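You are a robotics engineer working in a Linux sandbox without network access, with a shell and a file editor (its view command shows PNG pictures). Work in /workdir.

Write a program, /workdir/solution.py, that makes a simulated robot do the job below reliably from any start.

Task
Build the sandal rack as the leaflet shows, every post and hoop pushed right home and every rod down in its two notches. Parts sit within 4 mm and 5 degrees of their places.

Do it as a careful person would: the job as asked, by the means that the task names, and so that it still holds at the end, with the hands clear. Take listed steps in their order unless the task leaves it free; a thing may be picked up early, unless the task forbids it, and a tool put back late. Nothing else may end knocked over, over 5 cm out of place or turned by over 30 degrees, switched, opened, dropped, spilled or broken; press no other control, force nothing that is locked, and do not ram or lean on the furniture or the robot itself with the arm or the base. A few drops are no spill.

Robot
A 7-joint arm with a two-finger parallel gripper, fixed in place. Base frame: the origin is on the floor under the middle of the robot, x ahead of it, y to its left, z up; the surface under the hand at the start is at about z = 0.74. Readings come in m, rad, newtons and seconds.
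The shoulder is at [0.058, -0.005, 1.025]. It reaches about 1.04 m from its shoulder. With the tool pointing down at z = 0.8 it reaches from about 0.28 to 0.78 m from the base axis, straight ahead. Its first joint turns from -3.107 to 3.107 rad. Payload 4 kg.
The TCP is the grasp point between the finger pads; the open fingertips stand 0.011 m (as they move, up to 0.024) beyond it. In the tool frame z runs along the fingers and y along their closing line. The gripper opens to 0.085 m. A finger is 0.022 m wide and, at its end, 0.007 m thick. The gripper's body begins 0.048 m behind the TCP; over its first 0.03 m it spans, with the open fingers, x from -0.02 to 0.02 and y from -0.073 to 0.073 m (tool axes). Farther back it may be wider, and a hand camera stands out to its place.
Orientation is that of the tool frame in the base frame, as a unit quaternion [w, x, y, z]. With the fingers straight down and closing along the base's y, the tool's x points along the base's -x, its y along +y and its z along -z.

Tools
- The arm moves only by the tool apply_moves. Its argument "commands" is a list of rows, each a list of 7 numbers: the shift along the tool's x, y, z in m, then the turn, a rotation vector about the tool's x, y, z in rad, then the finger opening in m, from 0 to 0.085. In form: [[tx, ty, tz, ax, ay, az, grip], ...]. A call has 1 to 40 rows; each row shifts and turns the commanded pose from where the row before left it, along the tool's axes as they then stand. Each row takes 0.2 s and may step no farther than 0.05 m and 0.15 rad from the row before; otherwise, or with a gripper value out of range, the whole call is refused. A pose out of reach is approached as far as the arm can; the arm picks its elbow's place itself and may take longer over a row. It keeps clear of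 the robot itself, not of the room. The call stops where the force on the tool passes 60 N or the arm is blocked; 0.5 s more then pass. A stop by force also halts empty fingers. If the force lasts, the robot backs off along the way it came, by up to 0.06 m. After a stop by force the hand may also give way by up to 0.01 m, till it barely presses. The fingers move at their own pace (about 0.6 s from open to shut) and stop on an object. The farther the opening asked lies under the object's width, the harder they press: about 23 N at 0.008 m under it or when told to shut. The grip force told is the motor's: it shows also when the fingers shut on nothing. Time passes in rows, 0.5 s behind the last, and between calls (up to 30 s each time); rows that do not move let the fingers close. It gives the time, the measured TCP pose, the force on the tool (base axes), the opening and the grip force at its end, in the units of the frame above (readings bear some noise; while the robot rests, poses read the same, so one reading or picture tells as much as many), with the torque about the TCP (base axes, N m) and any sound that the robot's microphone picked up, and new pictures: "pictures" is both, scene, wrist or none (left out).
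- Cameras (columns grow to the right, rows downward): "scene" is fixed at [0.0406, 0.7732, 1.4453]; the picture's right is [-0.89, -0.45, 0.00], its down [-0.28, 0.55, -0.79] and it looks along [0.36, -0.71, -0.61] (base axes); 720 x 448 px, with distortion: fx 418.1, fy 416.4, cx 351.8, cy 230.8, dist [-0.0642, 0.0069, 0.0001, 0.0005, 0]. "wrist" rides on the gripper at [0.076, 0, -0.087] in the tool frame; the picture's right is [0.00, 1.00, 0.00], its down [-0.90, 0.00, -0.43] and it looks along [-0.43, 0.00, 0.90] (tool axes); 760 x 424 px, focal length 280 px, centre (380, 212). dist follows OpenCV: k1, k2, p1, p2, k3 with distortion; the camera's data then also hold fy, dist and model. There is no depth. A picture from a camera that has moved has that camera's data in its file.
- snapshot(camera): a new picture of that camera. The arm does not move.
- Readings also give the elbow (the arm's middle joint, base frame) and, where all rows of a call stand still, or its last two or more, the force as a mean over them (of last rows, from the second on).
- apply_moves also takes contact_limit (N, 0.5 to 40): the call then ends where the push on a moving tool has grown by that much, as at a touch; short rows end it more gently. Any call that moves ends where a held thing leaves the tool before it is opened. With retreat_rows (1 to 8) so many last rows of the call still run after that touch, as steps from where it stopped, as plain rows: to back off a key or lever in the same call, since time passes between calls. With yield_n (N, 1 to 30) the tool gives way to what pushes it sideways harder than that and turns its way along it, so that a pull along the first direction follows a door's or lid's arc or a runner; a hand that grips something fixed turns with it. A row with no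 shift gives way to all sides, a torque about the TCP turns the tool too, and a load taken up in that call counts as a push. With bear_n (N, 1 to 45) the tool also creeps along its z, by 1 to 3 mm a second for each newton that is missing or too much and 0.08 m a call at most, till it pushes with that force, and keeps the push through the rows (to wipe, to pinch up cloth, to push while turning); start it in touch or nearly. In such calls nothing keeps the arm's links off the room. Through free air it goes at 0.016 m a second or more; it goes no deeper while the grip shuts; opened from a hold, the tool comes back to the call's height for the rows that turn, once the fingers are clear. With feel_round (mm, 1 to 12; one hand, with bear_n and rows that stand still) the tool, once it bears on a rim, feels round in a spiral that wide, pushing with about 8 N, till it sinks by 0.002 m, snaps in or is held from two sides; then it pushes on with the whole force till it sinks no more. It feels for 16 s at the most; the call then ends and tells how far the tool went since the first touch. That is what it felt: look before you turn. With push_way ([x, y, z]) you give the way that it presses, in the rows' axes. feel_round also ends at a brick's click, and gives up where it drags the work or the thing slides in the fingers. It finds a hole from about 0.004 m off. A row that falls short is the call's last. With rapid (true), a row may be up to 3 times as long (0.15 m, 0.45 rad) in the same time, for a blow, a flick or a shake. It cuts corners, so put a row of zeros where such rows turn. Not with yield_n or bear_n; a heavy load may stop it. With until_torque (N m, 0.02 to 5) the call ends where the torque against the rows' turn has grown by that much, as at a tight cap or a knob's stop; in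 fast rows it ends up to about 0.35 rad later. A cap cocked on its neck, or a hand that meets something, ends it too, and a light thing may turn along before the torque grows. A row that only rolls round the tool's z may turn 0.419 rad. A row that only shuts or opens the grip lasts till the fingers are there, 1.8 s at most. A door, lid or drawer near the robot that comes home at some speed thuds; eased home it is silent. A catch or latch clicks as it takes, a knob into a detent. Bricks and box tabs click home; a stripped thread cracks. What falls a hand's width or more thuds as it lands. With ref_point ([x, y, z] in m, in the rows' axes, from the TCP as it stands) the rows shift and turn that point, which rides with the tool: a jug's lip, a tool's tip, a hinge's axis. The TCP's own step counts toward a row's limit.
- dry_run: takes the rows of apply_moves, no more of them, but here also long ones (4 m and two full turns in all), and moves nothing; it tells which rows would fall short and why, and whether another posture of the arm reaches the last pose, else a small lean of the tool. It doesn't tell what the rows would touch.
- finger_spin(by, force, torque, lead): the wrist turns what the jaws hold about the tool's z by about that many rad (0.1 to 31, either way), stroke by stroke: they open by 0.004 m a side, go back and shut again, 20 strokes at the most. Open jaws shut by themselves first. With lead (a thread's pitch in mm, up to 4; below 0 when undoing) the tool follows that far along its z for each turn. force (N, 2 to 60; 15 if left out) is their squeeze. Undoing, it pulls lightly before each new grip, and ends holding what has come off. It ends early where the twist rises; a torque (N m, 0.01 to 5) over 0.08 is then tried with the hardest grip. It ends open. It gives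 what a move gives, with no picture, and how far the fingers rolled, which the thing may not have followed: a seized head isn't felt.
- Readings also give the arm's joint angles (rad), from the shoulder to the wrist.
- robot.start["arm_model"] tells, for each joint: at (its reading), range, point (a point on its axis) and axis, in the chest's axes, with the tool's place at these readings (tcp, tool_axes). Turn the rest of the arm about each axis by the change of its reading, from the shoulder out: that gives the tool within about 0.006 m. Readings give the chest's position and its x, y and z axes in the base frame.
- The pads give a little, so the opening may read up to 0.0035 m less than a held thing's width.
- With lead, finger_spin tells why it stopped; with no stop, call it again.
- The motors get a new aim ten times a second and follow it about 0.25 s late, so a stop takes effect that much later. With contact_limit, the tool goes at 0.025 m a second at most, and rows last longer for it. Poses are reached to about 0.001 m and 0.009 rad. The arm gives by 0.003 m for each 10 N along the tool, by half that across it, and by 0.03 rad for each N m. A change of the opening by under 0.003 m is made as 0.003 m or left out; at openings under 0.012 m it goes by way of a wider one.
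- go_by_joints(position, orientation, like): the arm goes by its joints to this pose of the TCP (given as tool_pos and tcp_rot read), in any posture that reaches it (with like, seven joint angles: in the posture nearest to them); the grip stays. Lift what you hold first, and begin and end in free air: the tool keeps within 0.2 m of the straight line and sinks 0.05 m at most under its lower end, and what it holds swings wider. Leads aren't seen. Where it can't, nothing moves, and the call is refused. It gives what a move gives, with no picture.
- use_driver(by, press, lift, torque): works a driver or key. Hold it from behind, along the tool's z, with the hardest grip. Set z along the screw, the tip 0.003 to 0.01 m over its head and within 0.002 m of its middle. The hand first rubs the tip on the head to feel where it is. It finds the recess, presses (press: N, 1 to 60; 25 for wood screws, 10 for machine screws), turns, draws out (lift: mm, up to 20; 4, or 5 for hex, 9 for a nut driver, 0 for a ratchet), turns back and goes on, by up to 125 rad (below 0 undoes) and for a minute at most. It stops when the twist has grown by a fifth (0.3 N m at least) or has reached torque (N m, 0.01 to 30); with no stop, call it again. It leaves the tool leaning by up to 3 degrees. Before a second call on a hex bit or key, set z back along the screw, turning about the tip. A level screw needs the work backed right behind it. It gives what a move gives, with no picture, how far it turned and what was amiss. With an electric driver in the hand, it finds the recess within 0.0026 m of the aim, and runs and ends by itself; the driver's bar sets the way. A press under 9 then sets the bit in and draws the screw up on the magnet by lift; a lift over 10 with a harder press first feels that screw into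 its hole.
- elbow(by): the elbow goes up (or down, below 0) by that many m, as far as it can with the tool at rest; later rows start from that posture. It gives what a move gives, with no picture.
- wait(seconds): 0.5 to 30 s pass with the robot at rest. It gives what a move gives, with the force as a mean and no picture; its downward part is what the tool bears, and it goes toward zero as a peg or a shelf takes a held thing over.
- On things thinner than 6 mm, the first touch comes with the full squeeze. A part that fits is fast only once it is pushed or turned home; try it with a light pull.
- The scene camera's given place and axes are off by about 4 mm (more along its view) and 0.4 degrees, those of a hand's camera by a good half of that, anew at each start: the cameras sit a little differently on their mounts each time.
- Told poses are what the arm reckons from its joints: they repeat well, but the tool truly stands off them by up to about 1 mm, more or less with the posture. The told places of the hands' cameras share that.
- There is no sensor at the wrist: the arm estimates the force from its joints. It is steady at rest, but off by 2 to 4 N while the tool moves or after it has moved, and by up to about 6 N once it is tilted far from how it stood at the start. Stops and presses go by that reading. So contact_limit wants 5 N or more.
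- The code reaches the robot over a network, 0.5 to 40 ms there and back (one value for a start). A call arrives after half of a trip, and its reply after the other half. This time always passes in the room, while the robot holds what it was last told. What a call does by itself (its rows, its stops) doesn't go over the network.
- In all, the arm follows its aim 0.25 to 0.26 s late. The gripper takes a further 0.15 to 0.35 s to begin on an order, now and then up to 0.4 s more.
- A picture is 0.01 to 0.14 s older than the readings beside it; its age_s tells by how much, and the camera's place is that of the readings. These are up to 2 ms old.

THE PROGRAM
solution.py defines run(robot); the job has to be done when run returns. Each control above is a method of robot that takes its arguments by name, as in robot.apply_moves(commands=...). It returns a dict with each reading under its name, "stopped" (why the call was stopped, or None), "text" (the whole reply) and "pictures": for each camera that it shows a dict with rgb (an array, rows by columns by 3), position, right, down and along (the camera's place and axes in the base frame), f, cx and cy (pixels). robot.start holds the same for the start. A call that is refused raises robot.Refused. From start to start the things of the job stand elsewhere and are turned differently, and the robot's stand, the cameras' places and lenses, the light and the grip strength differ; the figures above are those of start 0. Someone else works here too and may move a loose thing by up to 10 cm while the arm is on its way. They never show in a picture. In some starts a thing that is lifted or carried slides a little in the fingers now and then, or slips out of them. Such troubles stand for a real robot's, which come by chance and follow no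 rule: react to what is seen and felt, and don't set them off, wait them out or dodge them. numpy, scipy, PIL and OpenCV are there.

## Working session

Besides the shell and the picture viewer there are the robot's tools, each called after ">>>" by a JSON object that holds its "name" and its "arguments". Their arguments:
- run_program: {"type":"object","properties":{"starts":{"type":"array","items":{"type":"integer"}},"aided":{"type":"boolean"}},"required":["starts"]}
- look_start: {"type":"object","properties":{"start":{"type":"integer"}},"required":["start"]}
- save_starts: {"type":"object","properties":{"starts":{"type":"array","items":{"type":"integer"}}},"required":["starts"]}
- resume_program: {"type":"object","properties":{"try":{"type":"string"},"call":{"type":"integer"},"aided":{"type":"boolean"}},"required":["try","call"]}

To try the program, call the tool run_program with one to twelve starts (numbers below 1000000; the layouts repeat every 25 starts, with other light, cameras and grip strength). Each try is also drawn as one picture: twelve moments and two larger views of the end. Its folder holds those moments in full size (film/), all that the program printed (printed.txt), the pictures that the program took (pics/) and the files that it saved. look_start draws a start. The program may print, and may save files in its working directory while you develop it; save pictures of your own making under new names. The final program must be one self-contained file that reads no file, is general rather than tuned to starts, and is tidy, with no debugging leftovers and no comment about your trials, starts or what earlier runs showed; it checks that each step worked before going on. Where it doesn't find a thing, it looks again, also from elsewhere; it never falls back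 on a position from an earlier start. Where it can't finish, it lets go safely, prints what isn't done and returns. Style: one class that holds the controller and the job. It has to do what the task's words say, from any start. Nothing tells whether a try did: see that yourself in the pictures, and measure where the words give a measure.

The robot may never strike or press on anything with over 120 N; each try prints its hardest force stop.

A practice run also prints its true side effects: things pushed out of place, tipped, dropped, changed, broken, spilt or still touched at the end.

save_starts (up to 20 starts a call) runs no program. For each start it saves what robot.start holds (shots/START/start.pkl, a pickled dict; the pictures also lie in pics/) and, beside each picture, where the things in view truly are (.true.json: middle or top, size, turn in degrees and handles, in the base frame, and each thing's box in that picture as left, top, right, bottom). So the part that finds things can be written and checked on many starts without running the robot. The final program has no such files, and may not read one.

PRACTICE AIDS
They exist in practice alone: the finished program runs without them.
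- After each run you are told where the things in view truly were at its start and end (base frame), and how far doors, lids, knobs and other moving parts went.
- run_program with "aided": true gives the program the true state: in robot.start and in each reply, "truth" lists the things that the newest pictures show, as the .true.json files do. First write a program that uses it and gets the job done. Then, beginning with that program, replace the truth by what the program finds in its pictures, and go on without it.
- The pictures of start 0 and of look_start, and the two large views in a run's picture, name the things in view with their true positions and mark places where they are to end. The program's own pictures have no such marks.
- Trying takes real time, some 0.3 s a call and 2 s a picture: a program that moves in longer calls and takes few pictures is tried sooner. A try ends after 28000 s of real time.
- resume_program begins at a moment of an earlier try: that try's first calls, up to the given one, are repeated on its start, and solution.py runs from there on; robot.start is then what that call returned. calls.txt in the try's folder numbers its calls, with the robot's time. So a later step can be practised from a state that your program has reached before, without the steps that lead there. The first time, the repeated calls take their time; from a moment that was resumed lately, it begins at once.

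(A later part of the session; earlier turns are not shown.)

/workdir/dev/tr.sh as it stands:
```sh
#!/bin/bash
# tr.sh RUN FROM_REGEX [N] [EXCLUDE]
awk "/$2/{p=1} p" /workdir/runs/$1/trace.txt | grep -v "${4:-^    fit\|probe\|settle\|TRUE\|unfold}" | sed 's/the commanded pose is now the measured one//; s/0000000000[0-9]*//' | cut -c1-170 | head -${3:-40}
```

```bash
cd /workdir; grep -n -B22 -A3 "passed its limit at 62 N (the readings are from after the stop); the commanded pose is now the measured one \[" runs/022_start5/trace.txt | grep -v "fit.*\(post\|rod\|hoop\)" | sed 's/(the readings.*one//' | cut -c1-190; echo; dev/tr.sh 022_start8 "^SLOT 4" 46 "^    fit\|probe\|settle\|TRUE rack\|unfold\|STOP\|peck.*True"
```

```text
446-    fit 203 rail [161, 162, 163] [0.0, 0.0, 0.0, 0.0, 0.0, -0.0] 0.0 0
447-  find rail 1 [[529, -279, 754, 0.83, 1160.0]] views 156
454-SLOT 14 rail call 316 view 168 t 1022.3
455-    plan [ 529.5 -278.9  754. ] g 2 RELAY 0.026000000000000002 cost 25.4 tilt 0 [0.  0.9 0.8]
456-    probe 318 10 left [-0.8 -1.1 -0.3] z 837.4 F [1.7, -0.6, 1.2]  gap 0.0539
457-    fit 210 rail [168] [-0.3, 0.3, 0.2, 1.9, 0.5, 0.1] 0.95 243
458-    fit 211 rail [167, 168, 168] [-0.2, 0.2, 0.0, 0.3, -2.9, -0.1] 0.85 1623
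459-    probe 319 8 left [ 0.7  1.  -0.2] z 767.6 F [2.1, -2.6, -0.2]  gap 0.0539
460-    fit 212 rail [169] [-0.0, 0.3, 0.4, 3.9, 1.0, 0.6] 0.89 274
461-    probe 321 30 left [-0.3 -0.4 -0.5] z 807.1 F [0.9, 0.7, -0.1]  gap 0.0261
462-    fit 213 rail [170] [0.0, -0.2, -0.0, 0.2, -0.0, -0.0] 0.55 60
463-    probe 323 10 left [-1.5 -0.2 -0.9] z 822.6 F [2.1, -0.9, -3.3]  gap 0.0261
464-    probe 325 6 left [-0.7  0.3 28.2] z 811.9 F [1.6, -0.4, -1.5] stop gap 0.0261
465-    settle 2 [[-0.6, 0.3, 27.2], [-0.7, 0.3, 29.3]]
466-    probe 327 5 left [ 0.3  0.2 44.9] z 811.8 F [0.7, -1.0, -2.7] stop gap 0.0261
467-    probe 330 8 left [21.3 11.1  1.7] z 814.8 F [-2.4, 1.8, -3.5] stop gap 0.0545
468:    STOP 331 stopped in row 6: the force on the tool passed its limit at 62 N  [-1.5  1.3 -0.   1.7 -1.3  1.6  1.4] [0.394, -0.3309, 0.8224] [1.4, 0.4, -2.7] 0.0545
469-PRINT Setback: the arm fell short (stopped in row 6: the force on the tool passed its limit at 62 N ).
470-    SOUND 333 ['heard: thud']
471-  unfold [-1.471, 1.33, -0.007, 1.676, -1.285, 1.63, 1.396] [-0.766, 0.115, 0.03, 1.164, -0.009, 1.862, 0.009]

SLOT 4 rail call 87 view 42 t 261.8
    plan [ 540.7 -344.6  762.5] g 0.2  0.026 cost 2.3 tilt 12 [ 0.2  0.6 -0.9]
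PRINT Setback: the fingers did not get round a rail.
  find rail 1 [[505, -411, 763, 0.93, 2136.0]] views 44
SLOT 4 rail call 105 view 57 t 324.1
    plan [ 536.6 -548.3  762.5] g 0.2  0.026 cost 0.8 tilt 12 [ 0.1  1.  -0.7]
  inspect [ 0.9 -0.4]
    TRUE side rail [0.474, -0.276, 0.867] -87.0 0 [0.845, 0.889]
SLOT 5 rail call 121 view 67 t 400.4
    plan [ 504.7 -410.7  762.5] g 0  0.026 cost 1.7 tilt 0 [-0.   1.   2.3]
    SOUND 127 ['heard: thud']
  DROP 5 36 40 [510.2  -5.5 970.6]
PRINT Setback: a rail slipped out of the fingers.
  find rail 1 [[504, -11, 774, 0.87, 1597.0]] views 70
SLOT 5 rail call 143 view 83 t 475.2
    plan [504.3 -11.2 773.6] g 0  0.026 cost 0.2 tilt 4 [-0.   0.5  0.1]
  inspect [0.8 0.7]
    TRUE side rail [0.459, 0.044, 0.867] 93.0 0 [0.845, 0.889]
SLOT 6 rod call 163 view 93 t 554.3
    plan [313.4 339.  756.3] g 0.5  0.012 cost 1.4 tilt 0 [-0.   0.5 -0.6]
  DROP 6 34 36 [ 520.  -204.9  956.2]
PRINT Setback: a rod slipped out of the fingers.
  find rod 1 [[498, -118, 829, 0.72, 521.0]] views 96
SLOT 6 rod call 183 view 108 t 625.3
    plan [ 498.1 -117.5  828.9] g 0.2  0.012 cost 1.1 tilt 13 [-0.3  0.8  1.7]
PRINT Setback: the base is not where it was.
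  find rail 1 [] views 112
  laid [314.1 339.4 758. ] [0.0, 0.0, 1.0] [([0.268, 0.34, 0.758], 11), ([0.313, 0.341, 0.758], 11), ([0.358, 0.34, 0.758], 11)]
SLOT 6 rod call 215 view 127 t 766.1
    plan [314.1 339.4 758. ] g 0  0.012 cost 1.1 tilt 0 [ 0.   0.5 -0.6]
  inspect [1.4 1.4]
    TRUE shelf rod [0.503, -0.139, 0.882] 95.0 11 [0.869, 0.895]
SLOT 7 rod call 236 view 135 t 821.5
    plan [268.8 338.8 755.7] g 0  0.012 cost 0.3 tilt 0 [-0.   0.5 -0.5]
  inspect [0.3 2.2]
    TRUE shelf rod [0.453, -0.143, 0.885] 95.0 27 [0.872, 0.898]
SLOT 8 rod call 252 view 142 t 869.0
    plan [359.1 339.2 756. ] g 0.5  0.012 cost 1.5 tilt 12 [-0.5  0.4 -0.2]
  inspect [2.8 7.8]
    TRUE shelf rod [0.404, -0.147, 0.888] 95.0 27 [0.871, 0.905]
PRINT Setback: a rod does not sit right.
SLOT 8 rod call 278 view 157 t 942.6
    plan [ 405.4 -146.8  890.1] g 0  0.012 cost 1.6 tilt 2 [0.  0.9 1. ]
  inspect [2.1 8.1]
    TRUE shelf rod [0.403, -0.145, 0.888] 95.0 39 [0.871, 0.906]
PRINT Setback: a rod does not sit right.
```

```bash
cd /workdir; ls; ls src dev runs | head -150; wc -l src/*.py
```

```text
dev
pics
runs
shots
solution.py
src
start0
dev:
base.py
build.sh
cal0.npy
ed.py
ev.py
hooks.py
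lg.py
mont.py
off.py
pk.py
slides.py
survey_collect.py
sv.py
t1.py
t10.py
t11.py
t12.py
t13.py
t14.py
t15.py
t16.py
t17.py
t18.py
t19.py
t2.py
t20.py
t21.py
t22.py
t23.py
t24.py
t25.py
t26.py
t27.py
t28.py
t29.py
t3.py
t30.py
t31.py
t32.py
t33.py
t34.py
t4.py
t5.py
t6.py
t7.py
t8.py
t9.py
top.py
tr.sh
tt.py
v1.py
x_pull.py

runs:
002_start1
004_start0
005_start0
006_start0
007_start0
008_start0
009_start1011
009_start14
009_start17
009_start18
009_start21
009_start523
010_start3
011_start0
011_start10
011_start23
011_start3
012_start3
013_start0
013_start13
013_start16
013_start23
014_start0
014_start1
014_start13
014_start16
014_start2
014_start5
014_start8
014_start9
015_start2
016_start2
017_start2
018_start11
018_start12
018_start15
018_start4
018_start6
018_start7
019_start0
019_start1
019_start11
019_start12
019_start15
019_start19
019_start4
019_start7
020_start13
020_start2
020_start20
020_start7
021_start13
021_start2
021_start22
022_start13
022_start2
022_start20
022_start22
022_start24
022_start5
022_start8
022_start9

src:
a_head.py
b_move.py
c_see.py
d_find.py
e_plan.py
f_job.py
z_tail.py
  330 src/a_head.py
  112 src/b_move.py
  205 src/c_see.py
  227 src/d_find.py
  136 src/e_plan.py
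  283 src/f_job.py
    8 src/z_tail.py
 1301 total
```

```bash
cd /workdir; cat src/a_head.py src/b_move.py
```

```text
"""Builds the sandal rack in the leaflet's order: 4 posts, 2 rails, 3 rods, the same again, 2 hoops.

All parts are found with the wrist camera by matching their outlines. A part is measured where it
lies, again in the fingers before it is fitted, and once more after it has been let go.
Poses are 4 x 4 matrices in metres. A part's own x runs along its length.
"""
from itertools import product
from operator import attrgetter, itemgetter
from types import SimpleNamespace as Record

import cv2
import numpy as np
from numpy.linalg import inv, norm
from scipy.ndimage import gaussian_filter, map_coordinates
from scipy.optimize import least_squares
from scipy.spatial import KDTree
from scipy.spatial.distance import cdist
from scipy.spatial.transform import Rotation

MM, PI, BOTH = 0.001, np.pi, (-1, 1)
X, Y, Z = np.eye(3)


# -------------------------------------------------------------------- geometry

def pose(shift=(0, 0, 0), turn=(0, 0, 0)):
    T = np.eye(4)
    T[:3, :3] = cv2.Rodrigues(np.array(turn, float))[0]
    T[:3, 3] = shift
    return T


def rotvec(T):
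    return Rotation.from_matrix(T[:3, :3]).as_rotvec()


def moved(T, points):
    return np.asarray(points) @ T[:3, :3].T + T[:3, 3]


def raised(T, height):
    return pose(height * Z) @ T


def unit(v):
    return v / np.maximum(norm(v, axis=-1, keepdims=True), 1e-12)


def swing(a, b):
    """The shortest turn from one direction to another, as a rotation vector."""
    return unit(np.cross(a, b)) * np.arctan2(norm(np.cross(a, b)), np.dot(a, b))


def circle(centre, axis, radius, count=32):
    """Points of a circle, and the directions from its centre to them."""
    u = unit(np.cross(axis, Y))
    angle = np.linspace(0, 2 * PI, count, endpoint=False)[:, None]
    spokes = np.cos(angle) * u + np.sin(angle) * np.cross(axis, u)
    return centre + radius * spokes, spokes


def lathe(centre, axis, profile):
    """Points of a turned solid; the profile lists (way along the axis, radius)."""
    return np.vstack([circle(centre + way * axis, axis, r)[0] for way, r in profile])


def block(xs, ys, zs, bevel=0.0):
    points = np.array(list(product(xs, ys, zs)), float)
    inward = -np.sign(points - points.mean(0)) * bevel
    return np.vstack([points + inward * (1 - keep) for keep in np.eye(3)]) if bevel else points


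def corners(boxes):
    return np.vstack([block(*box.T) for box in boxes])


def skin(box):
    """Points all over a box."""
    points = block(*(np.linspace(a, b, int((b - a) / 0.009) + 2) for a, b in box.T))
    return points[((points == box[0]) | (points == box[1])).any(1)]


def distances(points, boxes):
    """How far each point lies outside the nearest box."""
    return norm(points[:, None] - np.clip(points[:, None], boxes[:, 0], boxes[:, 1]), axis=2).min(1)


DOWN, UPRIGHT = pose(turn=PI * X), pose(turn=-PI / 2 * Y)

# -------------------------------------------------------------------- the arm

SHOULDER, UPPER_ARM, FOREARM, HAND = np.array((0.06, 0, 1.025)), 0.4208, 0.3143, 0.3095
NEAREST, FARTHEST, MOST_BEND, OPEN = 0.245, 0.722, 1.98, 0.085


def from_polar(radius, bearing, height, lean_x=0.0, lean_y=0.0, spin=0.0):
    """A tool pose as seen from the shoulder; with no spin the camera faces away from the robot."""
    arm = pose(SHOULDER * (1, 1, 0), bearing * Z) @ pose((radius, 0, height), (lean_x, lean_y, 0))
    return arm @ pose(turn=spin * Z) @ DOWN


def to_polar(T):
    x, y, _ = T[:3, 3] - SHOULDER
    local = pose(turn=-np.arctan2(y, x) * Z) @ T @ DOWN
    lean = swing(Z, local[:3, 2])
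    return np.array((np.hypot(x, y), np.arctan2(y, x), T[2, 3], *lean[:2], rotvec(pose(turn=-lean) @ local)[2]))


def wrist_of(T):
    return T[:3, 3] - HAND * T[:3, 2] - SHOULDER


def posture(T):
    """With the elbow up: where it is, from the shoulder, and the three angles of the wrist."""
    wrist = wrist_of(T)
    reach, side = norm(wrist), unit(np.cross(Z, wrist))
    along = (UPPER_ARM ** 2 - FOREARM ** 2 + reach ** 2) / (2 * reach)
    elbow = (along * wrist + np.sqrt(max(UPPER_ARM ** 2 - along ** 2, 0)) * np.cross(wrist, side)) / reach
    forearm = unit(wrist - elbow)
    R = np.array((np.cross(forearm, side), -side, forearm)) @ T[:3, :3]
    return elbow, (np.arctan2(-R[1, 2], -R[0, 2]), np.arccos(min(R[2, 2], 1)), np.arctan2(-R[2, 1], R[2, 0]))


def within_reach(T):
    """The pose, shifted on the level toward the robot or away from it, and leant, as far as the arm needs."""
    for _ in range(30):
        wrist = wrist_of(T)
        level = wrist * (1, 1, 0)
        low, high = (np.sqrt(max(limit ** 2 - wrist[2] ** 2, 0.03)) for limit in (NEAREST, FARTHEST))
        T = pose(unit(level) * np.clip(norm(level), low, high) - level) @ T
        elbow, (_, bend, _) = posture(T)
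        if bend < MOST_BEND:
            break
        T = T @ pose(turn=0.02 * unit(np.cross(Z, (wrist_of(T) - elbow) @ T[:3, :3])))
    return T


def tip_reach(gap):
    """How far the fingertips stand beyond the TCP; they swing forward as they close."""
    return np.sqrt(0.0575 ** 2 - (gap / 2 - 0.0057) ** 2) - 0.0333


def hand_boxes(gap):
    """Fingers and links, then palm, wrist and camera, as boxes in the tool frame."""
    tip, half = tip_reach(gap) / MM, gap / 2 / MM
    knuckle = half + 31
    steps = [(11, half, half + 8, 0, 10), (11, half, half + 12, 10, 22), (11, half, half + 18, 22, 38),
             (15, half + 1, half + 26, 38, 45), (20, min(half, 30), knuckle + 1, 45, 60),
             (20, min(half, 18), max(knuckle, (knuckle + 68) / 2), 60, 75), (20, 6, max(knuckle, 67), 75, 105)]
    boxes = [((-w, min(i * a, i * b), tip - top), (w, max(i * a, i * b), tip - low))
             for w, a, b, low, top in steps for i in BOTH]
    boxes += [((-31, -38, -85), (31, 38, -63)), ((-44, -44, -310), (44, 44, -85)),
              ((44, -24, -125), (104, 24, -72)), ((44, -48, -190), (85, 48, -145))]
    return np.array(boxes) * MM


# -------------------------------------------------------------------- the kit, in mm and degrees

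# Colour weights that tell an edge's inner side from its outer one. Chrome may differ in any way.
TEAL, DARK, LIGHT = (-0.8, 0.56, 0.24), (-0.58, -0.58, -0.58), (0, 1, 0)
SHEEN, CHROME = (-0.3, 0, 0.95), (0, 0, 0)
SOCKETS = [np.array((160 * i, 85 * j, 0)) for i, j in product(BOTH, BOTH)]
STAND_HOLES = [np.array((x, 27 * j, 0)) for x, j in product((-75, -25, 25, 75), BOTH)]
NOTCHES = (-50, 0, 50)


def shape(solids, rims=(), creases=(), bulk=None, spacing=0.015, enough=0.42, **traits):
    """A kind of thing: convex solids (points, colour), and the sharp edges on its faces.

    A rim is (centre, face normal, radius, colour); a crease is (one end, other end, outward).
    bulk lists the pieces that it is made of, if it is hollow within its outline.
    The thing counts as seen where at least the share "enough" of its edge points is found.
    """
    marks = []
    for centre, face, radius, colour in rims:
        marks += [(p * MM, out, face, colour) for p, out in zip(*circle(centre, face, radius, 40))]
    for one, other, out in creases:
        marks += [(p * MM, out, Z, DARK) for p in np.linspace(one, other, 8)]
    bounds = np.array([(points.min(0), points.max(0)) for points, _ in solids]) * MM
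    boxes = np.array([(points.min(0), points.max(0)) for points in bulk]) * MM if bulk else bounds
    return Record(solids=[(points * MM, colour) for points, colour in solids], bounds=bounds, boxes=boxes,
                  marks=np.array(marks, float).reshape(-1, 4, 3), skin=np.vstack([skin(box) for box in boxes]),
                  spacing=spacing, enough=enough, **traits)


def spine(*joints):
    """Points along a chain of straight lines in the x-z plane, about a centimetre apart."""
    joints = np.insert(joints, 1, 0, axis=1)
    return np.vstack([np.linspace(a, b, int(norm(b - a) / 10) + 1) for a, b in zip(joints, joints[1:])]) * MM


def lying(height, *rolls):
    return [pose(height * MM * Z, np.radians(roll) * X) for roll in rolls]


def grasps(width, places, bites, pitches, rolls, frame=pose(), slack=20, rough=False):
    """Grasps across a frame's x axis. The tables give a cost for each place along that axis, for how
    far the fingertips go past it, and for the hand's pitch along it and its roll round it.
    A rough grasp is only good for laying a part down elsewhere."""
    found = []
    for choice in product(places.items(), bites.items(), pitches.items(), rolls.items()):
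        (along, bite, pitch, roll), costs = zip(*choice)
        pitch = np.radians(pitch)
        tips = pose(MM * (along * X + np.sign(np.cos(pitch)) * (11 * abs(np.sin(pitch)) - bite) * Z), pitch * Y)
        tool = frame @ pose(turn=np.radians(roll) * X) @ tips @ DOWN @ pose(-tip_reach(width * MM) * Z)
        found.append(Record(tool=tool, frame=frame @ pose(along * MM * X), cost=sum(costs), rough=rough,
                            width=width * MM, opening=(width + slack) * MM))
    return found


def handling(count, rolls, feet, tops, *families):
    """How a part is handled: its symmetries, where it is seated and pressed, and its grasps."""
    twins = [pose(turn=flip * Z) @ pose(turn=2 * PI * k / rolls * X) for flip in (0, PI) for k in range(rolls)]
    return dict(count=count, twins=twins, feet=np.array(feet) * MM, tops=np.array(tops) * MM, grasps=sum(families, []))


def either_way(costs):
    return {i * value: cost for value, cost in costs.items() for i in BOTH}


def make_kit():
    tray = np.vstack([lathe((182 * i, 107 * j, 0), Z, ((1, 8), (13, 8))) for i, j in product(BOTH, BOTH)])
    sockets = [lathe(c, Z, ((5, 13), (31, 13))) for c in SOCKETS]
    walls = [block((i * x, i * 190), (i * y, i * 115), (0, 13)) for x, y in ((185, -115), (-190, 110)) for i in BOTH]
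    post = ((-60, 6.2), (-52, 8), (52, 8), (60, 6.2))
    rail = [block((i * a, i * b), (-13, 13), (low, 22), 0.8)
            for i in BOTH for a, b, low in ((6.5, 43.5, -4), (56.5, 74, -4), (72, 98, -22))]
    bend = [circle((60 + 25 * np.sin(a), 0, 25 * np.cos(a) - 25), (np.cos(a), 0, -np.sin(a)), 7.8)[0]
            for a in np.linspace(0, PI / 2, 6)] + [lathe(85 * X, Z, ((-62, 7.8), (-70, 6.2)))]
    rings = [ring * (-1, 1, 1) for ring in bend[::-1]] + bend
    legs = [pose(85 * MM * X) @ UPRIGHT @ pose(turn=i * PI / 2 * X) for i in BOTH]
    foot = pose((0.085, 0, -0.022), PI / 2 * Z) @ DOWN
    pad = np.vstack([block((-w - 0.2, w - 0.2), (42.5, 49.5), (-26, z)) for w, z in ((11, 7.5), (8, 10.5))])
    straight, shallow = {0: 0}, {6: 0, 4.5: 1}
    pitches = either_way({0: 0, 12: 0.2, 24: 0.4, 36: 0.6, 48: 0.8})
    return {
        "base": shape(
            [(tray, DARK)] + [(points, TEAL) for points in sockets],
            [(c + 31 * Z, Z, r, colour) for c in SOCKETS for r, colour in ((13.1, LIGHT), (8, DARK))],
            bulk=[block((-190, 190), (-115, 115), (0, 5))] + walls + sockets,
            spacing=0.04, rests=lying(0, 0), play=(0.004, 0.004, 0, 0, 0, 0.015)),
        "post": shape(
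            [(lathe(0, X, post), SHEEN)], [(60 * i * X, i * X, 6.2, CHROME) for i in BOTH],
            enough=0.55, rests=[raised(UPRIGHT, 0.066)] + lying(10, 0), play=(0.003, 0.003, 0.003, 0, 0.02, 0.02),
            core=spine((-55, 0), (55, 0)),
            **handling(8, 16, [-60 * X], [60 * X],
                       grasps(16, {22: 0}, {11: 0}, {90: 0, 78: 1, 102: 1}, straight),
                       grasps(16, {26: 2}, {17: 0}, dict.fromkeys((54, 66, 114, 126), 0), straight),
                       grasps(16, {40: 3}, shallow, either_way({30: 0, 42: 0, 54: 0}), straight, rough=True),
                       grasps(16, either_way({0: 3, 30: 4}), shallow, pitches, straight, rough=True))),
        "rail": shape(
            [(points, TEAL) for points in rail + [block((-74, 74), (-13, 13), (-4, 12), 0.8)]],
            [((85 * i, 0, 22 * j), j * Z, 8.1, DARK) for i, j in product(BOTH, BOTH)],
            [((n + 6.5 * i, -10, 22), (n + 6.5 * i, 10, 22), i * X) for n in NOTCHES for i in BOTH],
            rests=lying(22, 0, 180) + lying(13, 90, -90), play=(0.003, 0.003, 0.002, 0.005, 0.005, 0.02),
            core=spine((-88, -16), (-88, 9), (88, 9), (88, -16)),
            **handling(4, 1, [(85 * i, 0, -22) for i in BOTH], [(68 * i, 0, 22) for i in BOTH],
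                       grasps(26, either_way({0: 0, 25: 2, 40: 4}), {5: 0, -3: 1, -10: 3}, pitches, straight),
                       grasps(26, either_way({25: 2, 60: 4}), {10: 0, 5: 1}, {**pitches, 60: 2, -60: 2},
                              either_way({0: 0, 15: 0.5, 30: 1, 40: 2, 90: 0}), pose(0.009 * Z), 28, rough=True),
                       grasps(26, {0: 6}, {13: 0}, pitches, straight, foot, rough=True),
                       grasps(37, {0: 12}, {8: 0}, pitches, straight, pose((0.025, 0, 0.022), PI / 2 * Z), 5.5))),
        "rod": shape(
            [(lathe(0, X, ((-176.5, 6), (176.5, 6))), SHEEN)]
            + [(lathe(0, i * X, ((176.5, 9), (183.5, 9), (184.5, 8))), DARK) for i in BOTH],
            spacing=0.03, rests=lying(15, 0), play=(0.004, 0.003, 0.003, 0, 0.02, 0.02),
            core=spine((-172, 0), (172, 0)),
            **handling(6, 30, [160 * i * X for i in BOTH], [160 * i * X for i in BOTH],
                       grasps(12, either_way({0: 0, 15: 2, 30: 4}), {13: 0, 10: 0.5, 6.5: 1}, pitches, straight),
                       grasps(12, either_way({a: a / 20 for a in range(45, 160, 15)}), {10: 0, 6.5: 1}, pitches,
                              straight, rough=True))),
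        "hoop": shape(
            [(np.vstack(pair), TEAL) for pair in zip(rings, rings[1:])],
            enough=0.55, rests=lying(76, 0) + lying(9, 90, -90), play=(0.003, 0.003, 0.003, 0.03, 0.01, 0.02),
            core=spine((-85, -65), (-85, -17), (-68, 0), (68, 0), (85, -17), (85, -65)),
            **handling(2, 1, [(85 * i, 0, -70) for i in BOTH], [(55 * i, 0, 8) for i in BOTH],
                       grasps(16, straight, {20: 0, 6: 3}, pitches, either_way({0: 0, 10: 0.5, 20: 1})),
                       grasps(16, {0: 3}, shallow, pitches, either_way(dict.fromkeys((45, 70, 90, 110, 150), 0)),
                              rough=True),
                       *(grasps(16, {-38: 3}, shallow, {**pitches, 56: 1}, straight, leg, rough=True)
                         for leg in legs))),
        "open pads": shape([(pad * (1, i, 1), CHROME) for i in BOTH]),
        "post end": shape([(lathe(0, X, ((-62.5, 6.2), (-54, 8), (-25, 8))), CHROME)], spacing=0.003),
        "eight posts": shape(
            [(lathe(c + 66 * Z, Z, ((-36, 8),) + post[2:]), CHROME) for c in STAND_HOLES],
            [(c + 126 * Z, Z, 6.2, CHROME) for c in STAND_HOLES],
            rests=lying(0, 0), play=(0.002, 0.002, 0.001, 0, 0, 0.03)),
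        "post stand": shape([(block((-100, 100), (-52, 52), (0, 30)), CHROME)]),
        "rod cradle": shape([(block((-65, 205), (y - 8, y + 8), (0, 20)), CHROME) for y in (710, 910)]),
        "hoop stand": shape([(block((-110, 110), (-25, 25), (-76, -54)), CHROME)]),
    }


def make_steps():
    """The leaflet: for each step the kind of part, how deep it sinks in, and its places on the base."""
    steps = []
    for tier in (0, 124):
        steps += [("post", 20 if tier else 26, [pose(MM * (c + (65 + tier) * Z)) @ UPRIGHT for c in SOCKETS]),
                  ("rail", 20, [pose(MM * (160 * i * X + (127 + tier) * Z), PI / 2 * Z) for i in BOTH]),
                  ("rod", 11, [pose(MM * (n * Y + (144 + tier) * Z)) for n in NOTCHES])]
    return steps + [("hoop", 20, [pose(MM * (160 * i * X + 323 * Z), PI / 2 * Z) for i in BOTH])]


KIT, STEPS = make_kit(), make_steps()
CELL, CHART_CORNER, CHART_SIZE = 0.002, (0.1, -0.95), (430, 900)
# The post stand is screwed to the bench. From it: the wall, the top, its bare part (any turn), the rods' notches.
WALL, BENCH_TOP, BARE_TOP = -0.275, ((-0.12, -0.28), (0.59, 1.07)), ((-0.03, -0.12, -PI), (0.25, 0.52, PI))
CRADLE = [pose((x, 0.81, 0.018), PI / 2 * Z) for x in np.linspace(-0.042, 0.183, 6)]
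# Where the way into a slot is tried, in turn: shifts along the base's x and y, and a turn about the upright.
PECKS_ROUND = [0 * X, 0 * X] + [p for k in (1, 2) for p in circle(0, Z, 0.0014 * k, 6 * k)[0]]
PECKS_ALONG = [k * 0.003 * X for k in (0, 0, 1, -1, 2, -2, 3, -3)]
PECKS_PAIRED = [i * MM * np.array(p) for p in ((0, 0, 0), (2, 0, 0), (0, 2, 0), (1.4, 0, 16), (1.4, 0, -16),
                                               (3.6, 0, 0), (0, 3.6, 0)) for i in BOTH]
PECKS = {"post": PECKS_ROUND, "rod": PECKS_ALONG, "rail": PECKS_PAIRED, "hoop": PECKS_PAIRED}
SURVEY = ((0.42, 1.0), (0.45, 0.5), (0.66, 0.4), (0.47, 0), (0.45, -0.5), (0.68, -0.45), (0.72, -0.8), (0.52, -1.05))


class RackBuilder:
    """Drives the arm and builds the rack. A step that fails raises RuntimeError with the reason."""

    def __init__(self, robot):
        self.robot = robot
        self.random = np.random.default_rng(0)
        self.mount, self.camera_seats = np.eye(4), []
        self.table, self.jaws, self.rounds = 0.74, OPEN, -1
        self.things, self.last_seen, self.missed = [], {}, []
        self.base, self.bench, self.held, self.grasp = None, None, None, None
        self.slots = [Record(step=step, kind=kind, depth=depth * MM, place=place, cost=0, part=None, sure=True, tries=0)
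                      for step, (kind, depth, places) in enumerate(STEPS, 2) for place in places]
        self.read(robot.start)

    # ---------------------------------------------------------------- moving

    def read(self, reply):
        self.tool = pose(reply["tool_pos"], Rotation.from_quat(np.roll(reply["tcp_rot"], -1)).as_rotvec())
        self.gap, self.stopped = reply["finger_gap"], reply["stopped"]
        self.elbow, self.twist = reply["elbow"] - SHOULDER, reply["joint angles"][2]
        picture = (reply.get("pictures") or {}).get("wrist")
        if picture:
            axes = np.transpose([picture[name] for name in ("right", "down", "along")])
            told = pose(picture["position"], rotvec(axes))
            self.camera_seats.append(inv(self.tool) @ told)
            self.tool = told @ inv(np.mean(self.camera_seats, 0))
            image = cv2.GaussianBlur(picture["rgb"].astype(np.float32), (0, 0), 0.7)
            self.view = Record(told=told, tool=self.tool, image=image, level=float(np.median(image)), f=picture["f"],
                               centre=np.array((picture["cx"], picture["cy"])) - 0.5, gap=self.gap,
                               size=np.array(image.shape[1::-1]), held=self.held)

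    def send(self, poses, look=False, **options):
        """Runs the tool through the poses, and notices if the part in the fingers is gone."""
        steps = [inv(a) @ b for a, b in zip([self.tool] + poses, poses + poses[-1:])]
        rows = [[*step[:3, 3].tolist(), *rotvec(step).tolist(), float(self.jaws)] for step in steps]
        for k in range(0, len(rows), 40):
            self.read(self.robot.apply_moves(commands=rows[k:k + 40], pictures="wrist" if look else "none", **options))
            if self.stopped:
                break
        if self.held and self.gap < self.grasp.width / 2:
            part, self.held = self.held, None
            self.last_seen[part.kind] = self.tool[:3, 3]
            raise RuntimeError(f"a {part.kind} slipped out of the fingers")

    def line(self, target, step=0.03):
        shift, turn = (target - self.tool)[:3, 3], rotvec(inv(self.tool) @ target)
        count = int(max(norm(shift) / step, norm(turn) / 0.1)) + 1
        return [pose(shift * k / count) @ self.tool @ pose(turn=turn * k / count) for k in range(1, count + 1)]

    def move(self, poses, look=False):
        """A move through free air."""
        self.send(poses, look)
        if norm((self.tool - poses[-1])[:3, 3]) > 0.02:
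            raise RuntimeError(f"the arm fell short ({self.stopped})")

    def probe(self, target, force, step=0.002, look=False):
        """A slow move that ends at a touch; tells whether it got there. The force is noisy, so it tries twice."""
        for _ in range(2):
            self.send(self.line(target, step), look, contact_limit=force)
            if not self.stopped:
                break
        return norm((self.tool - target)[:3, 3]) < (0.003 if self.stopped else 0.012)

    def set_jaws(self, gap, look=False):
        self.jaws = gap
        self.send([self.tool], look)

    def settle(self, target, points):
        """Corrects the arm's small errors until these points of the tool frame are where they should be."""
        self.probe(target, 6, 0.003)
        for _ in range(4):
            errors = moved(target, points) - moved(self.tool, points)
            if self.stopped or abs(errors[:, :2]).max() < 0.0006:
                break
            middle = moved(self.tool, points).mean(0)
            change = pose(middle + 0.8 * errors.mean(0), 0.6 * rotvec(target @ inv(self.tool))) @ pose(-middle)
            self.move([change @ self.tool])

    def clear_height(self, poses):
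        """How high the TCP must be for the hand and its load, turned like these poses, to pass over everything."""
        points = corners(hand_boxes(self.gap))
        if self.held:
            points = np.vstack([points, moved(self.held.grip, KIT[self.held.kind].skin)])
        return self.skyline() + 0.04 - min((points @ T[2, :3]).min() for T in poses)

    def travel(self, target):
        """Goes up, round above everything at a moderate radius, and gently down; gives a picture."""
        start, end = to_polar(self.tool), to_polar(target)
        height = max(self.clear_height([from_polar(*q) for q in np.linspace(start, end, 5)]), min(start[2], end[2]))
        stops = np.array((start, start, start, end, end))
        stops[1:, 2], stops[2:4, 0] = height, np.median((start[0], end[0], 0.45))
        stops[[1, 4], 2] = np.maximum(height, (start[2], end[2]))
        poses = [within_reach(from_polar(*q)) for a, b in zip(stops, stops[1:]) for q in np.linspace(a, b, 120)]
        path = [self.tool]
        for T in poses:
            step = inv(path[-1]) @ T
            if norm(step[:3, 3]) > 0.03 or norm(rotvec(step)) > 0.09:
                path.append(T)
        arrived = height < end[2] + 0.003
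        self.move(path[1:] + poses[-1:], look=arrived)
        sag = posture(self.tool)[0][2] - self.elbow[2]
        if sag > 0.015:
            self.read(self.robot.elbow(by=float(sag)))
        if (sag > 0.015 or not arrived) and not self.probe(within_reach(target), 10, 0.02, look=True):
            raise RuntimeError("something is in the hand's way")
        return self.view

    def rise(self):
        height = self.clear_height([self.tool]) + 0.04 - self.tool[2, 3]
        if height > 0:
            self.send(self.line(within_reach(raised(self.tool, height)), 0.015))

    def unfold(self):
        """Brings the arm into the elbow-up posture in which its joints can turn far either way.

        With the upper arm upright, the shoulder can untwist without swinging the hand.
        """
        self.rise()
        bearing = float(to_polar(self.tool)[1])
        T = from_polar(0.35, bearing, max(self.table + 0.38, self.clear_height([self.tool]) + 0.1))
        if self.base:
            self.send(self.line(T))
        orientation = np.roll(Rotation.from_matrix(T[:3, :3]).as_quat(), 1)
        self.read(self.robot.go_by_joints(position=T[:3, 3].tolist(), orientation=orientation.tolist(),
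                                          like=[bearing, 0.1, 0, 1.5, 0, 1.5, 0]))
```

```bash
cd /workdir; cat src/c_see.py
```

```text
    # ---------------------------------------------------------------- measuring in pictures

    def camera(self, view):
        return view.told @ self.mount

    @staticmethod
    def pixels(view, points):
        """Where points of the camera's own frame lie in its picture."""
        return points[..., :2] / np.maximum(points[..., 2:], 1e-4) * view.f + view.centre

    @staticmethod
    def behind(boxes, eye, points):
        """Which points have one of the boxes between them and the eye."""
        ray = (points - eye)[:, None]
        ray = np.where(abs(ray) < 1e-9, 1e-9, ray)
        a, b = (boxes[:, 0] - eye) / ray, (boxes[:, 1] - eye) / ray
        enter, leave = np.minimum(a, b).max(2), np.maximum(a, b).min(2)
        return ((enter < leave) & (enter < 1) & (enter > 0)).any(1)

    def silhouette(self, form, eye, up):
        """Edge points of a shape as seen from the eye: place, outward normal and colour of each.

        Of a chrome shaft that lies level, only the bright stripe along its top shows from afar.
        """
        edges, cones = [], []
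        for (points, colour), (low, high) in zip(form.solids, form.bounds):
            nearest = np.clip(eye, low, high) - eye + 1e-9
            axis = unit(nearest)
            side = unit(np.cross(axis, (0.31, 0.57, 0.76)))
            rays = points - eye
            flat = rays @ np.c_[side, np.cross(axis, side)] / np.maximum(rays @ axis, 1e-4)[:, None]
            loop = cv2.convexHull((flat * 1000).astype(np.float32), returnPoints=False)[:, 0]
            corner = rays[np.r_[loop, loop[0]]]
            normals = unit(np.cross(corner[:-1], corner[1:]))
            normals *= -np.sign(normals @ rays.mean(0))[:, None]
            run = np.r_[0, np.cumsum(norm(np.diff(corner, axis=0), axis=1))]
            at = np.arange(0.0005, run[-1], min(form.spacing * max(norm(nearest), 0.08), run[-1] / 40))
            k = np.searchsorted(run, at) - 1
            places = eye + corner[k] + unit(corner[k + 1] - corner[k]) * (at - run[k])[:, None]
            if colour == SHEEN and abs(up[0]) < 0.5 and norm(nearest) > 0.24:
                places = places + high[1] * (up - normals[k]) / 2
            elif colour == SHEEN:
                colour = CHROME
            edges.append(np.stack([places, normals[k], np.tile(colour, (len(k), 1))], 1))
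            cones.append(normals)
        owner = np.repeat(np.arange(len(edges)), [len(e) for e in edges])
        edges = np.vstack(edges)
        outside = edges[:, 0] + 0.001 * edges[:, 1]
        keep = np.ones(len(edges), bool)
        for k, (_, colour) in enumerate(form.solids):
            covered = (((outside - eye) @ cones[k].T).max(1) < 0) & (owner != k)
            alike = (edges[:, 2] == colour).all(1)
            if not alike.all():
                covered &= alike | self.behind(form.bounds[k:k + 1], eye, outside)
            keep &= ~covered
        place, out, face, colour = form.marks.transpose(1, 0, 2)
        normals = unit(np.cross(np.cross(face, out), place - eye))
        normals *= np.sign((normals * out).sum(1))[:, None]
        facing = (unit(eye - place) * face).sum(1) > 0.25
        return np.vstack([edges[keep], np.stack([place, normals, colour], 1)[facing]])

    def edge_profiles(self, part, T, view, width, outline=None):
        """For each visible edge point of a part at pose T: how strong an edge lies how far off it."""
        camera, form = self.camera(view), KIT[outline or part.kind]
        to_camera = inv(camera) @ T
        rough = self.pixels(view, moved(to_camera, form.skin[::3]))
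        if not ((rough > 0) & (rough < view.size)).all(1).any():
            return None
        edges = self.silhouette(form, inv(to_camera)[:3, 3], T[2, :3])
        spots = self.pixels(view, moved(to_camera, edges[:, 0]))
        edges = edges[((spots > 3) & (spots < view.size - 4)).all(1)]
        world = moved(T, edges[:, 0] + 0.001 * edges[:, 1])
        hidden = np.zeros(len(edges), bool)
        covers = [(view.tool, hand_boxes(view.gap)[:-3])]
        covers += [(other.pose, KIT[other.kind].boxes) for other in self.things
                   if other is not part and other is not view.held]
        if view.held and view.held is not part:
            covers.append((view.tool @ view.held.grip, KIT[view.held.kind].boxes))
        for where, boxes in covers:
            back = inv(where)
            hidden |= self.behind(boxes, moved(back, camera[:3, 3]), moved(back, world))
        place, normal, colour = edges[~hidden].transpose(1, 0, 2)
        if not len(place):
            return None
        seen, across = moved(to_camera, place), (normal @ to_camera[:3, :3].T)[:, :2]
        spots, way = self.pixels(view, seen), unit(across)
        grid = spots[:, None] + np.arange(-2 * width - 1, 2 * width + 2)[:, None] / 2 * way[:, None]
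        left, right = (cv2.remap(view.image, (grid + way[:, None, ::-1] * (i, -i) * 0.7).astype(np.float32), None,
                                 cv2.INTER_CUBIC, borderMode=cv2.BORDER_REPLICATE) for i in BOTH)
        tones = (left + right) / 2
        fall, slant = tones[:, :-2] - tones[:, 2:], (left - right)[:, 1:-1]
        tinted = (fall @ colour[:, :, None] - abs(slant @ colour[:, :, None]))[..., 0]
        strength = np.where(colour.any(1)[:, None], tinted, norm(fall, axis=2) - norm(slant, axis=2))
        strength = np.maximum(strength, 0) / (cv2.blur(tones[:, 1:-1].mean(2), (25, 1)) + 0.25 * view.level)
        gain = normal * (view.f / seen[:, 2] / norm(across, axis=1))[:, None]
        return Record(place=place, gain=gain, strength=strength.astype(np.float32), spots=spots, way=way,
                      hidden=hidden.sum())

    @staticmethod
    def nearest_edges(strength):
        """Offset in pixels of the best edge near the middle of each profile, and its weight."""
        middle = strength.shape[1] // 2
        inner, rows = strength[:, 1:-1], np.arange(len(strength))
        peaks = inner * ((inner >= strength[:, :-2]) & (inner > strength[:, 2:]))
        k = (peaks * np.exp(-((np.arange(1, 2 * middle) - middle) / 4.0) ** 2)).argmax(1)
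        a, b, c = (strength[rows, k + i] for i in range(3))
        offset = (k + 1 - middle + np.clip(0.5 * (a - c) / np.minimum(a - 2 * b + c, -1e-9), -1, 1)) / 2
        return offset, np.clip((peaks[rows, k] - 0.015) / 0.06, 0, 1)

    def fit(self, part, views, play=None, start=None, riders=(), outline=None):
        """Moves a part's model onto its edges in the views.

        play is how far it may be off along and about its own axes. For the held part, the pose and the
        play are in the tool frame. riders are slots whose parts move with it and lend it their edges.
        Gives the pose, the number and the share of edge points found, and as evidence the hits less the misses.
        """
        held = part is self.held
        first = start if start is not None else part.grip if held else part.pose
        frame = np.eye(4) if held else first
        members = [(part, np.eye(4))] + [(slot.part, slot.place) for slot in riders]
        play, x, T = np.array(play or KIT[part.kind].play), np.zeros(6), first
        for width in (30, 10, 3, 3, 3):
            slope, strength, hidden = [], [], 0
            for (member, place), view in product(members, views):
                edges = self.edge_profiles(member, view.tool @ T if held else T @ place, view, width, outline)
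                if edges:
                    local = inv(frame) @ T @ place
                    gain = edges.gain @ local[:3, :3].T
                    slope.append(np.c_[gain, np.cross(moved(local, edges.place), gain)] * play)
                    strength.append(edges.strength)
                    hidden += edges.hidden
            if sum(map(len, slope)) < 20:
                return Record(pose=first, hits=0, share=0.0, evidence=0)
            slope, strength = np.vstack(slope), np.vstack(strength)
            if width > 3:
                x = x + self.search(slope, strength, x, width / 30)
            else:
                offset, weight = self.nearest_edges(strength)
                change = np.zeros(6)
                for _ in range(4):
                    w = weight / (1 + ((offset - slope @ change) / 0.6) ** 2) ** 2
                    change = np.linalg.solve(slope.T * w @ slope + np.eye(6), slope.T * w @ offset - x)
                x = x + change
                hits = np.sum((weight > 0.15) & (abs(offset - slope @ change) < 1.3))
            T = frame @ pose((x * play)[:3], (x * play)[3:]) @ inv(frame) @ first
        if not held:
            lowest = min(moved(T, points)[:, 2].min() for points, _ in KIT[part.kind].solids)
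            T = raised(T, max(self.table - lowest, 0))
        return Record(pose=T, hits=hits, share=hits / (len(slope) + 0.15 * hidden), evidence=2 * hits - len(slope))

    def search(self, slope, strength, x, scale):
        """Annealed random search for the change of pose that puts most edge points on edges."""
        pick = self.random.permutation(len(slope))[:500]
        slope, merit = slope[pick].astype(np.float32), strength[pick] ** 2
        merit = merit / (merit + 0.06 ** 2)
        merit[:, [0, -1]] = 0
        length, rows = merit.shape[1], np.arange(len(merit))
        typical = np.percentile(norm(slope, axis=1), 80)
        best = np.zeros((1, 6))
        for size in scale * 0.5 ** np.arange(5):
            soft = cv2.GaussianBlur(merit, (0, 1), float(np.clip(0.4 * size * typical, 1, 6)))
            tries = best[self.random.integers(len(best), size=900)] + self.random.normal(size=(900, 6)) * size
            tries = np.vstack([best, tries])
            index = np.clip(2 * tries.astype(np.float32) @ slope.T + length / 2, 0, length - 1).astype(np.int32)
            score = soft[rows, index].mean(1) - 0.002 * ((tries + x) ** 2).sum(1)
            best = tries[np.argsort(-score)[:12]]
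        return best[0]

    def sighting(self, thing, view, lowest):
        """The edge points of a thing, from a height up, that a view shows clearly, and where it shows them."""
        match = self.fit(thing, [view], (0.003, 0.003, 0.003, 0.005, 0.005, 0.01))
        edges = self.edge_profiles(thing, match.pose, view, 3)
        if not edges or match.share < 0.5:
            return np.zeros((0, 3)), np.zeros((0, 2)), np.zeros((0, 2))
        offset, weight = self.nearest_edges(edges.strength)
        clear = (weight > 0.5) & (abs(offset) < 1) & (edges.place[:, 2] > lowest)
        return edges.place[clear], (edges.spots + offset[:, None] * edges.way)[clear], edges.way[clear]

    def solve_mount(self, views):
        """Finds how the camera really sits on the hand, from the pads and from the sockets seen from all round.

        The arm is a little off in each posture, so each view gets a small shift of its own.
        """
        sockets = [self.sighting(self.base, view, 0.03) for view in views]
        pads = [self.sighting(Record(kind="open pads", pose=view.tool), view, -1) for view in views]
        if sum(len(place) > 50 for place, _, _ in sockets) < 4:
            return False
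        spread = np.r_[[0.004] * 6, 1, 1, 0.01, 0.002, 0.002, 1, [0.0006] * 3 * len(views)]

        def misfit(x):
            mount, T, errors = pose(x[:3], x[3:6]), self.base.pose @ pose(x[6:9], x[9:12]), []
            for view, shift, *sightings in zip(views, x[12:].reshape(-1, 3), sockets, pads):
                for where, (place, spots, way) in zip((pose(shift) @ T, view.tool), sightings):
                    errors.append(((self.pixels(view, moved(inv(view.told @ mount) @ where, place)) - spots) * way).sum(1))
            errors = np.concatenate(errors)
            return np.r_[errors / (1 + errors ** 2) ** 0.25, 2 * x / spread]

        result = least_squares(misfit, 0 * spread, x_scale="jac")
        if np.percentile(abs(result.fun), 85) > 0.8:
            return False
        x = result.x
        self.mount, self.base.pose = pose(x[:3], x[3:6]), self.base.pose @ pose(x[6:9], (0, 0, x[11]))
        self.table = self.base.pose[2, 3]
        return True
```

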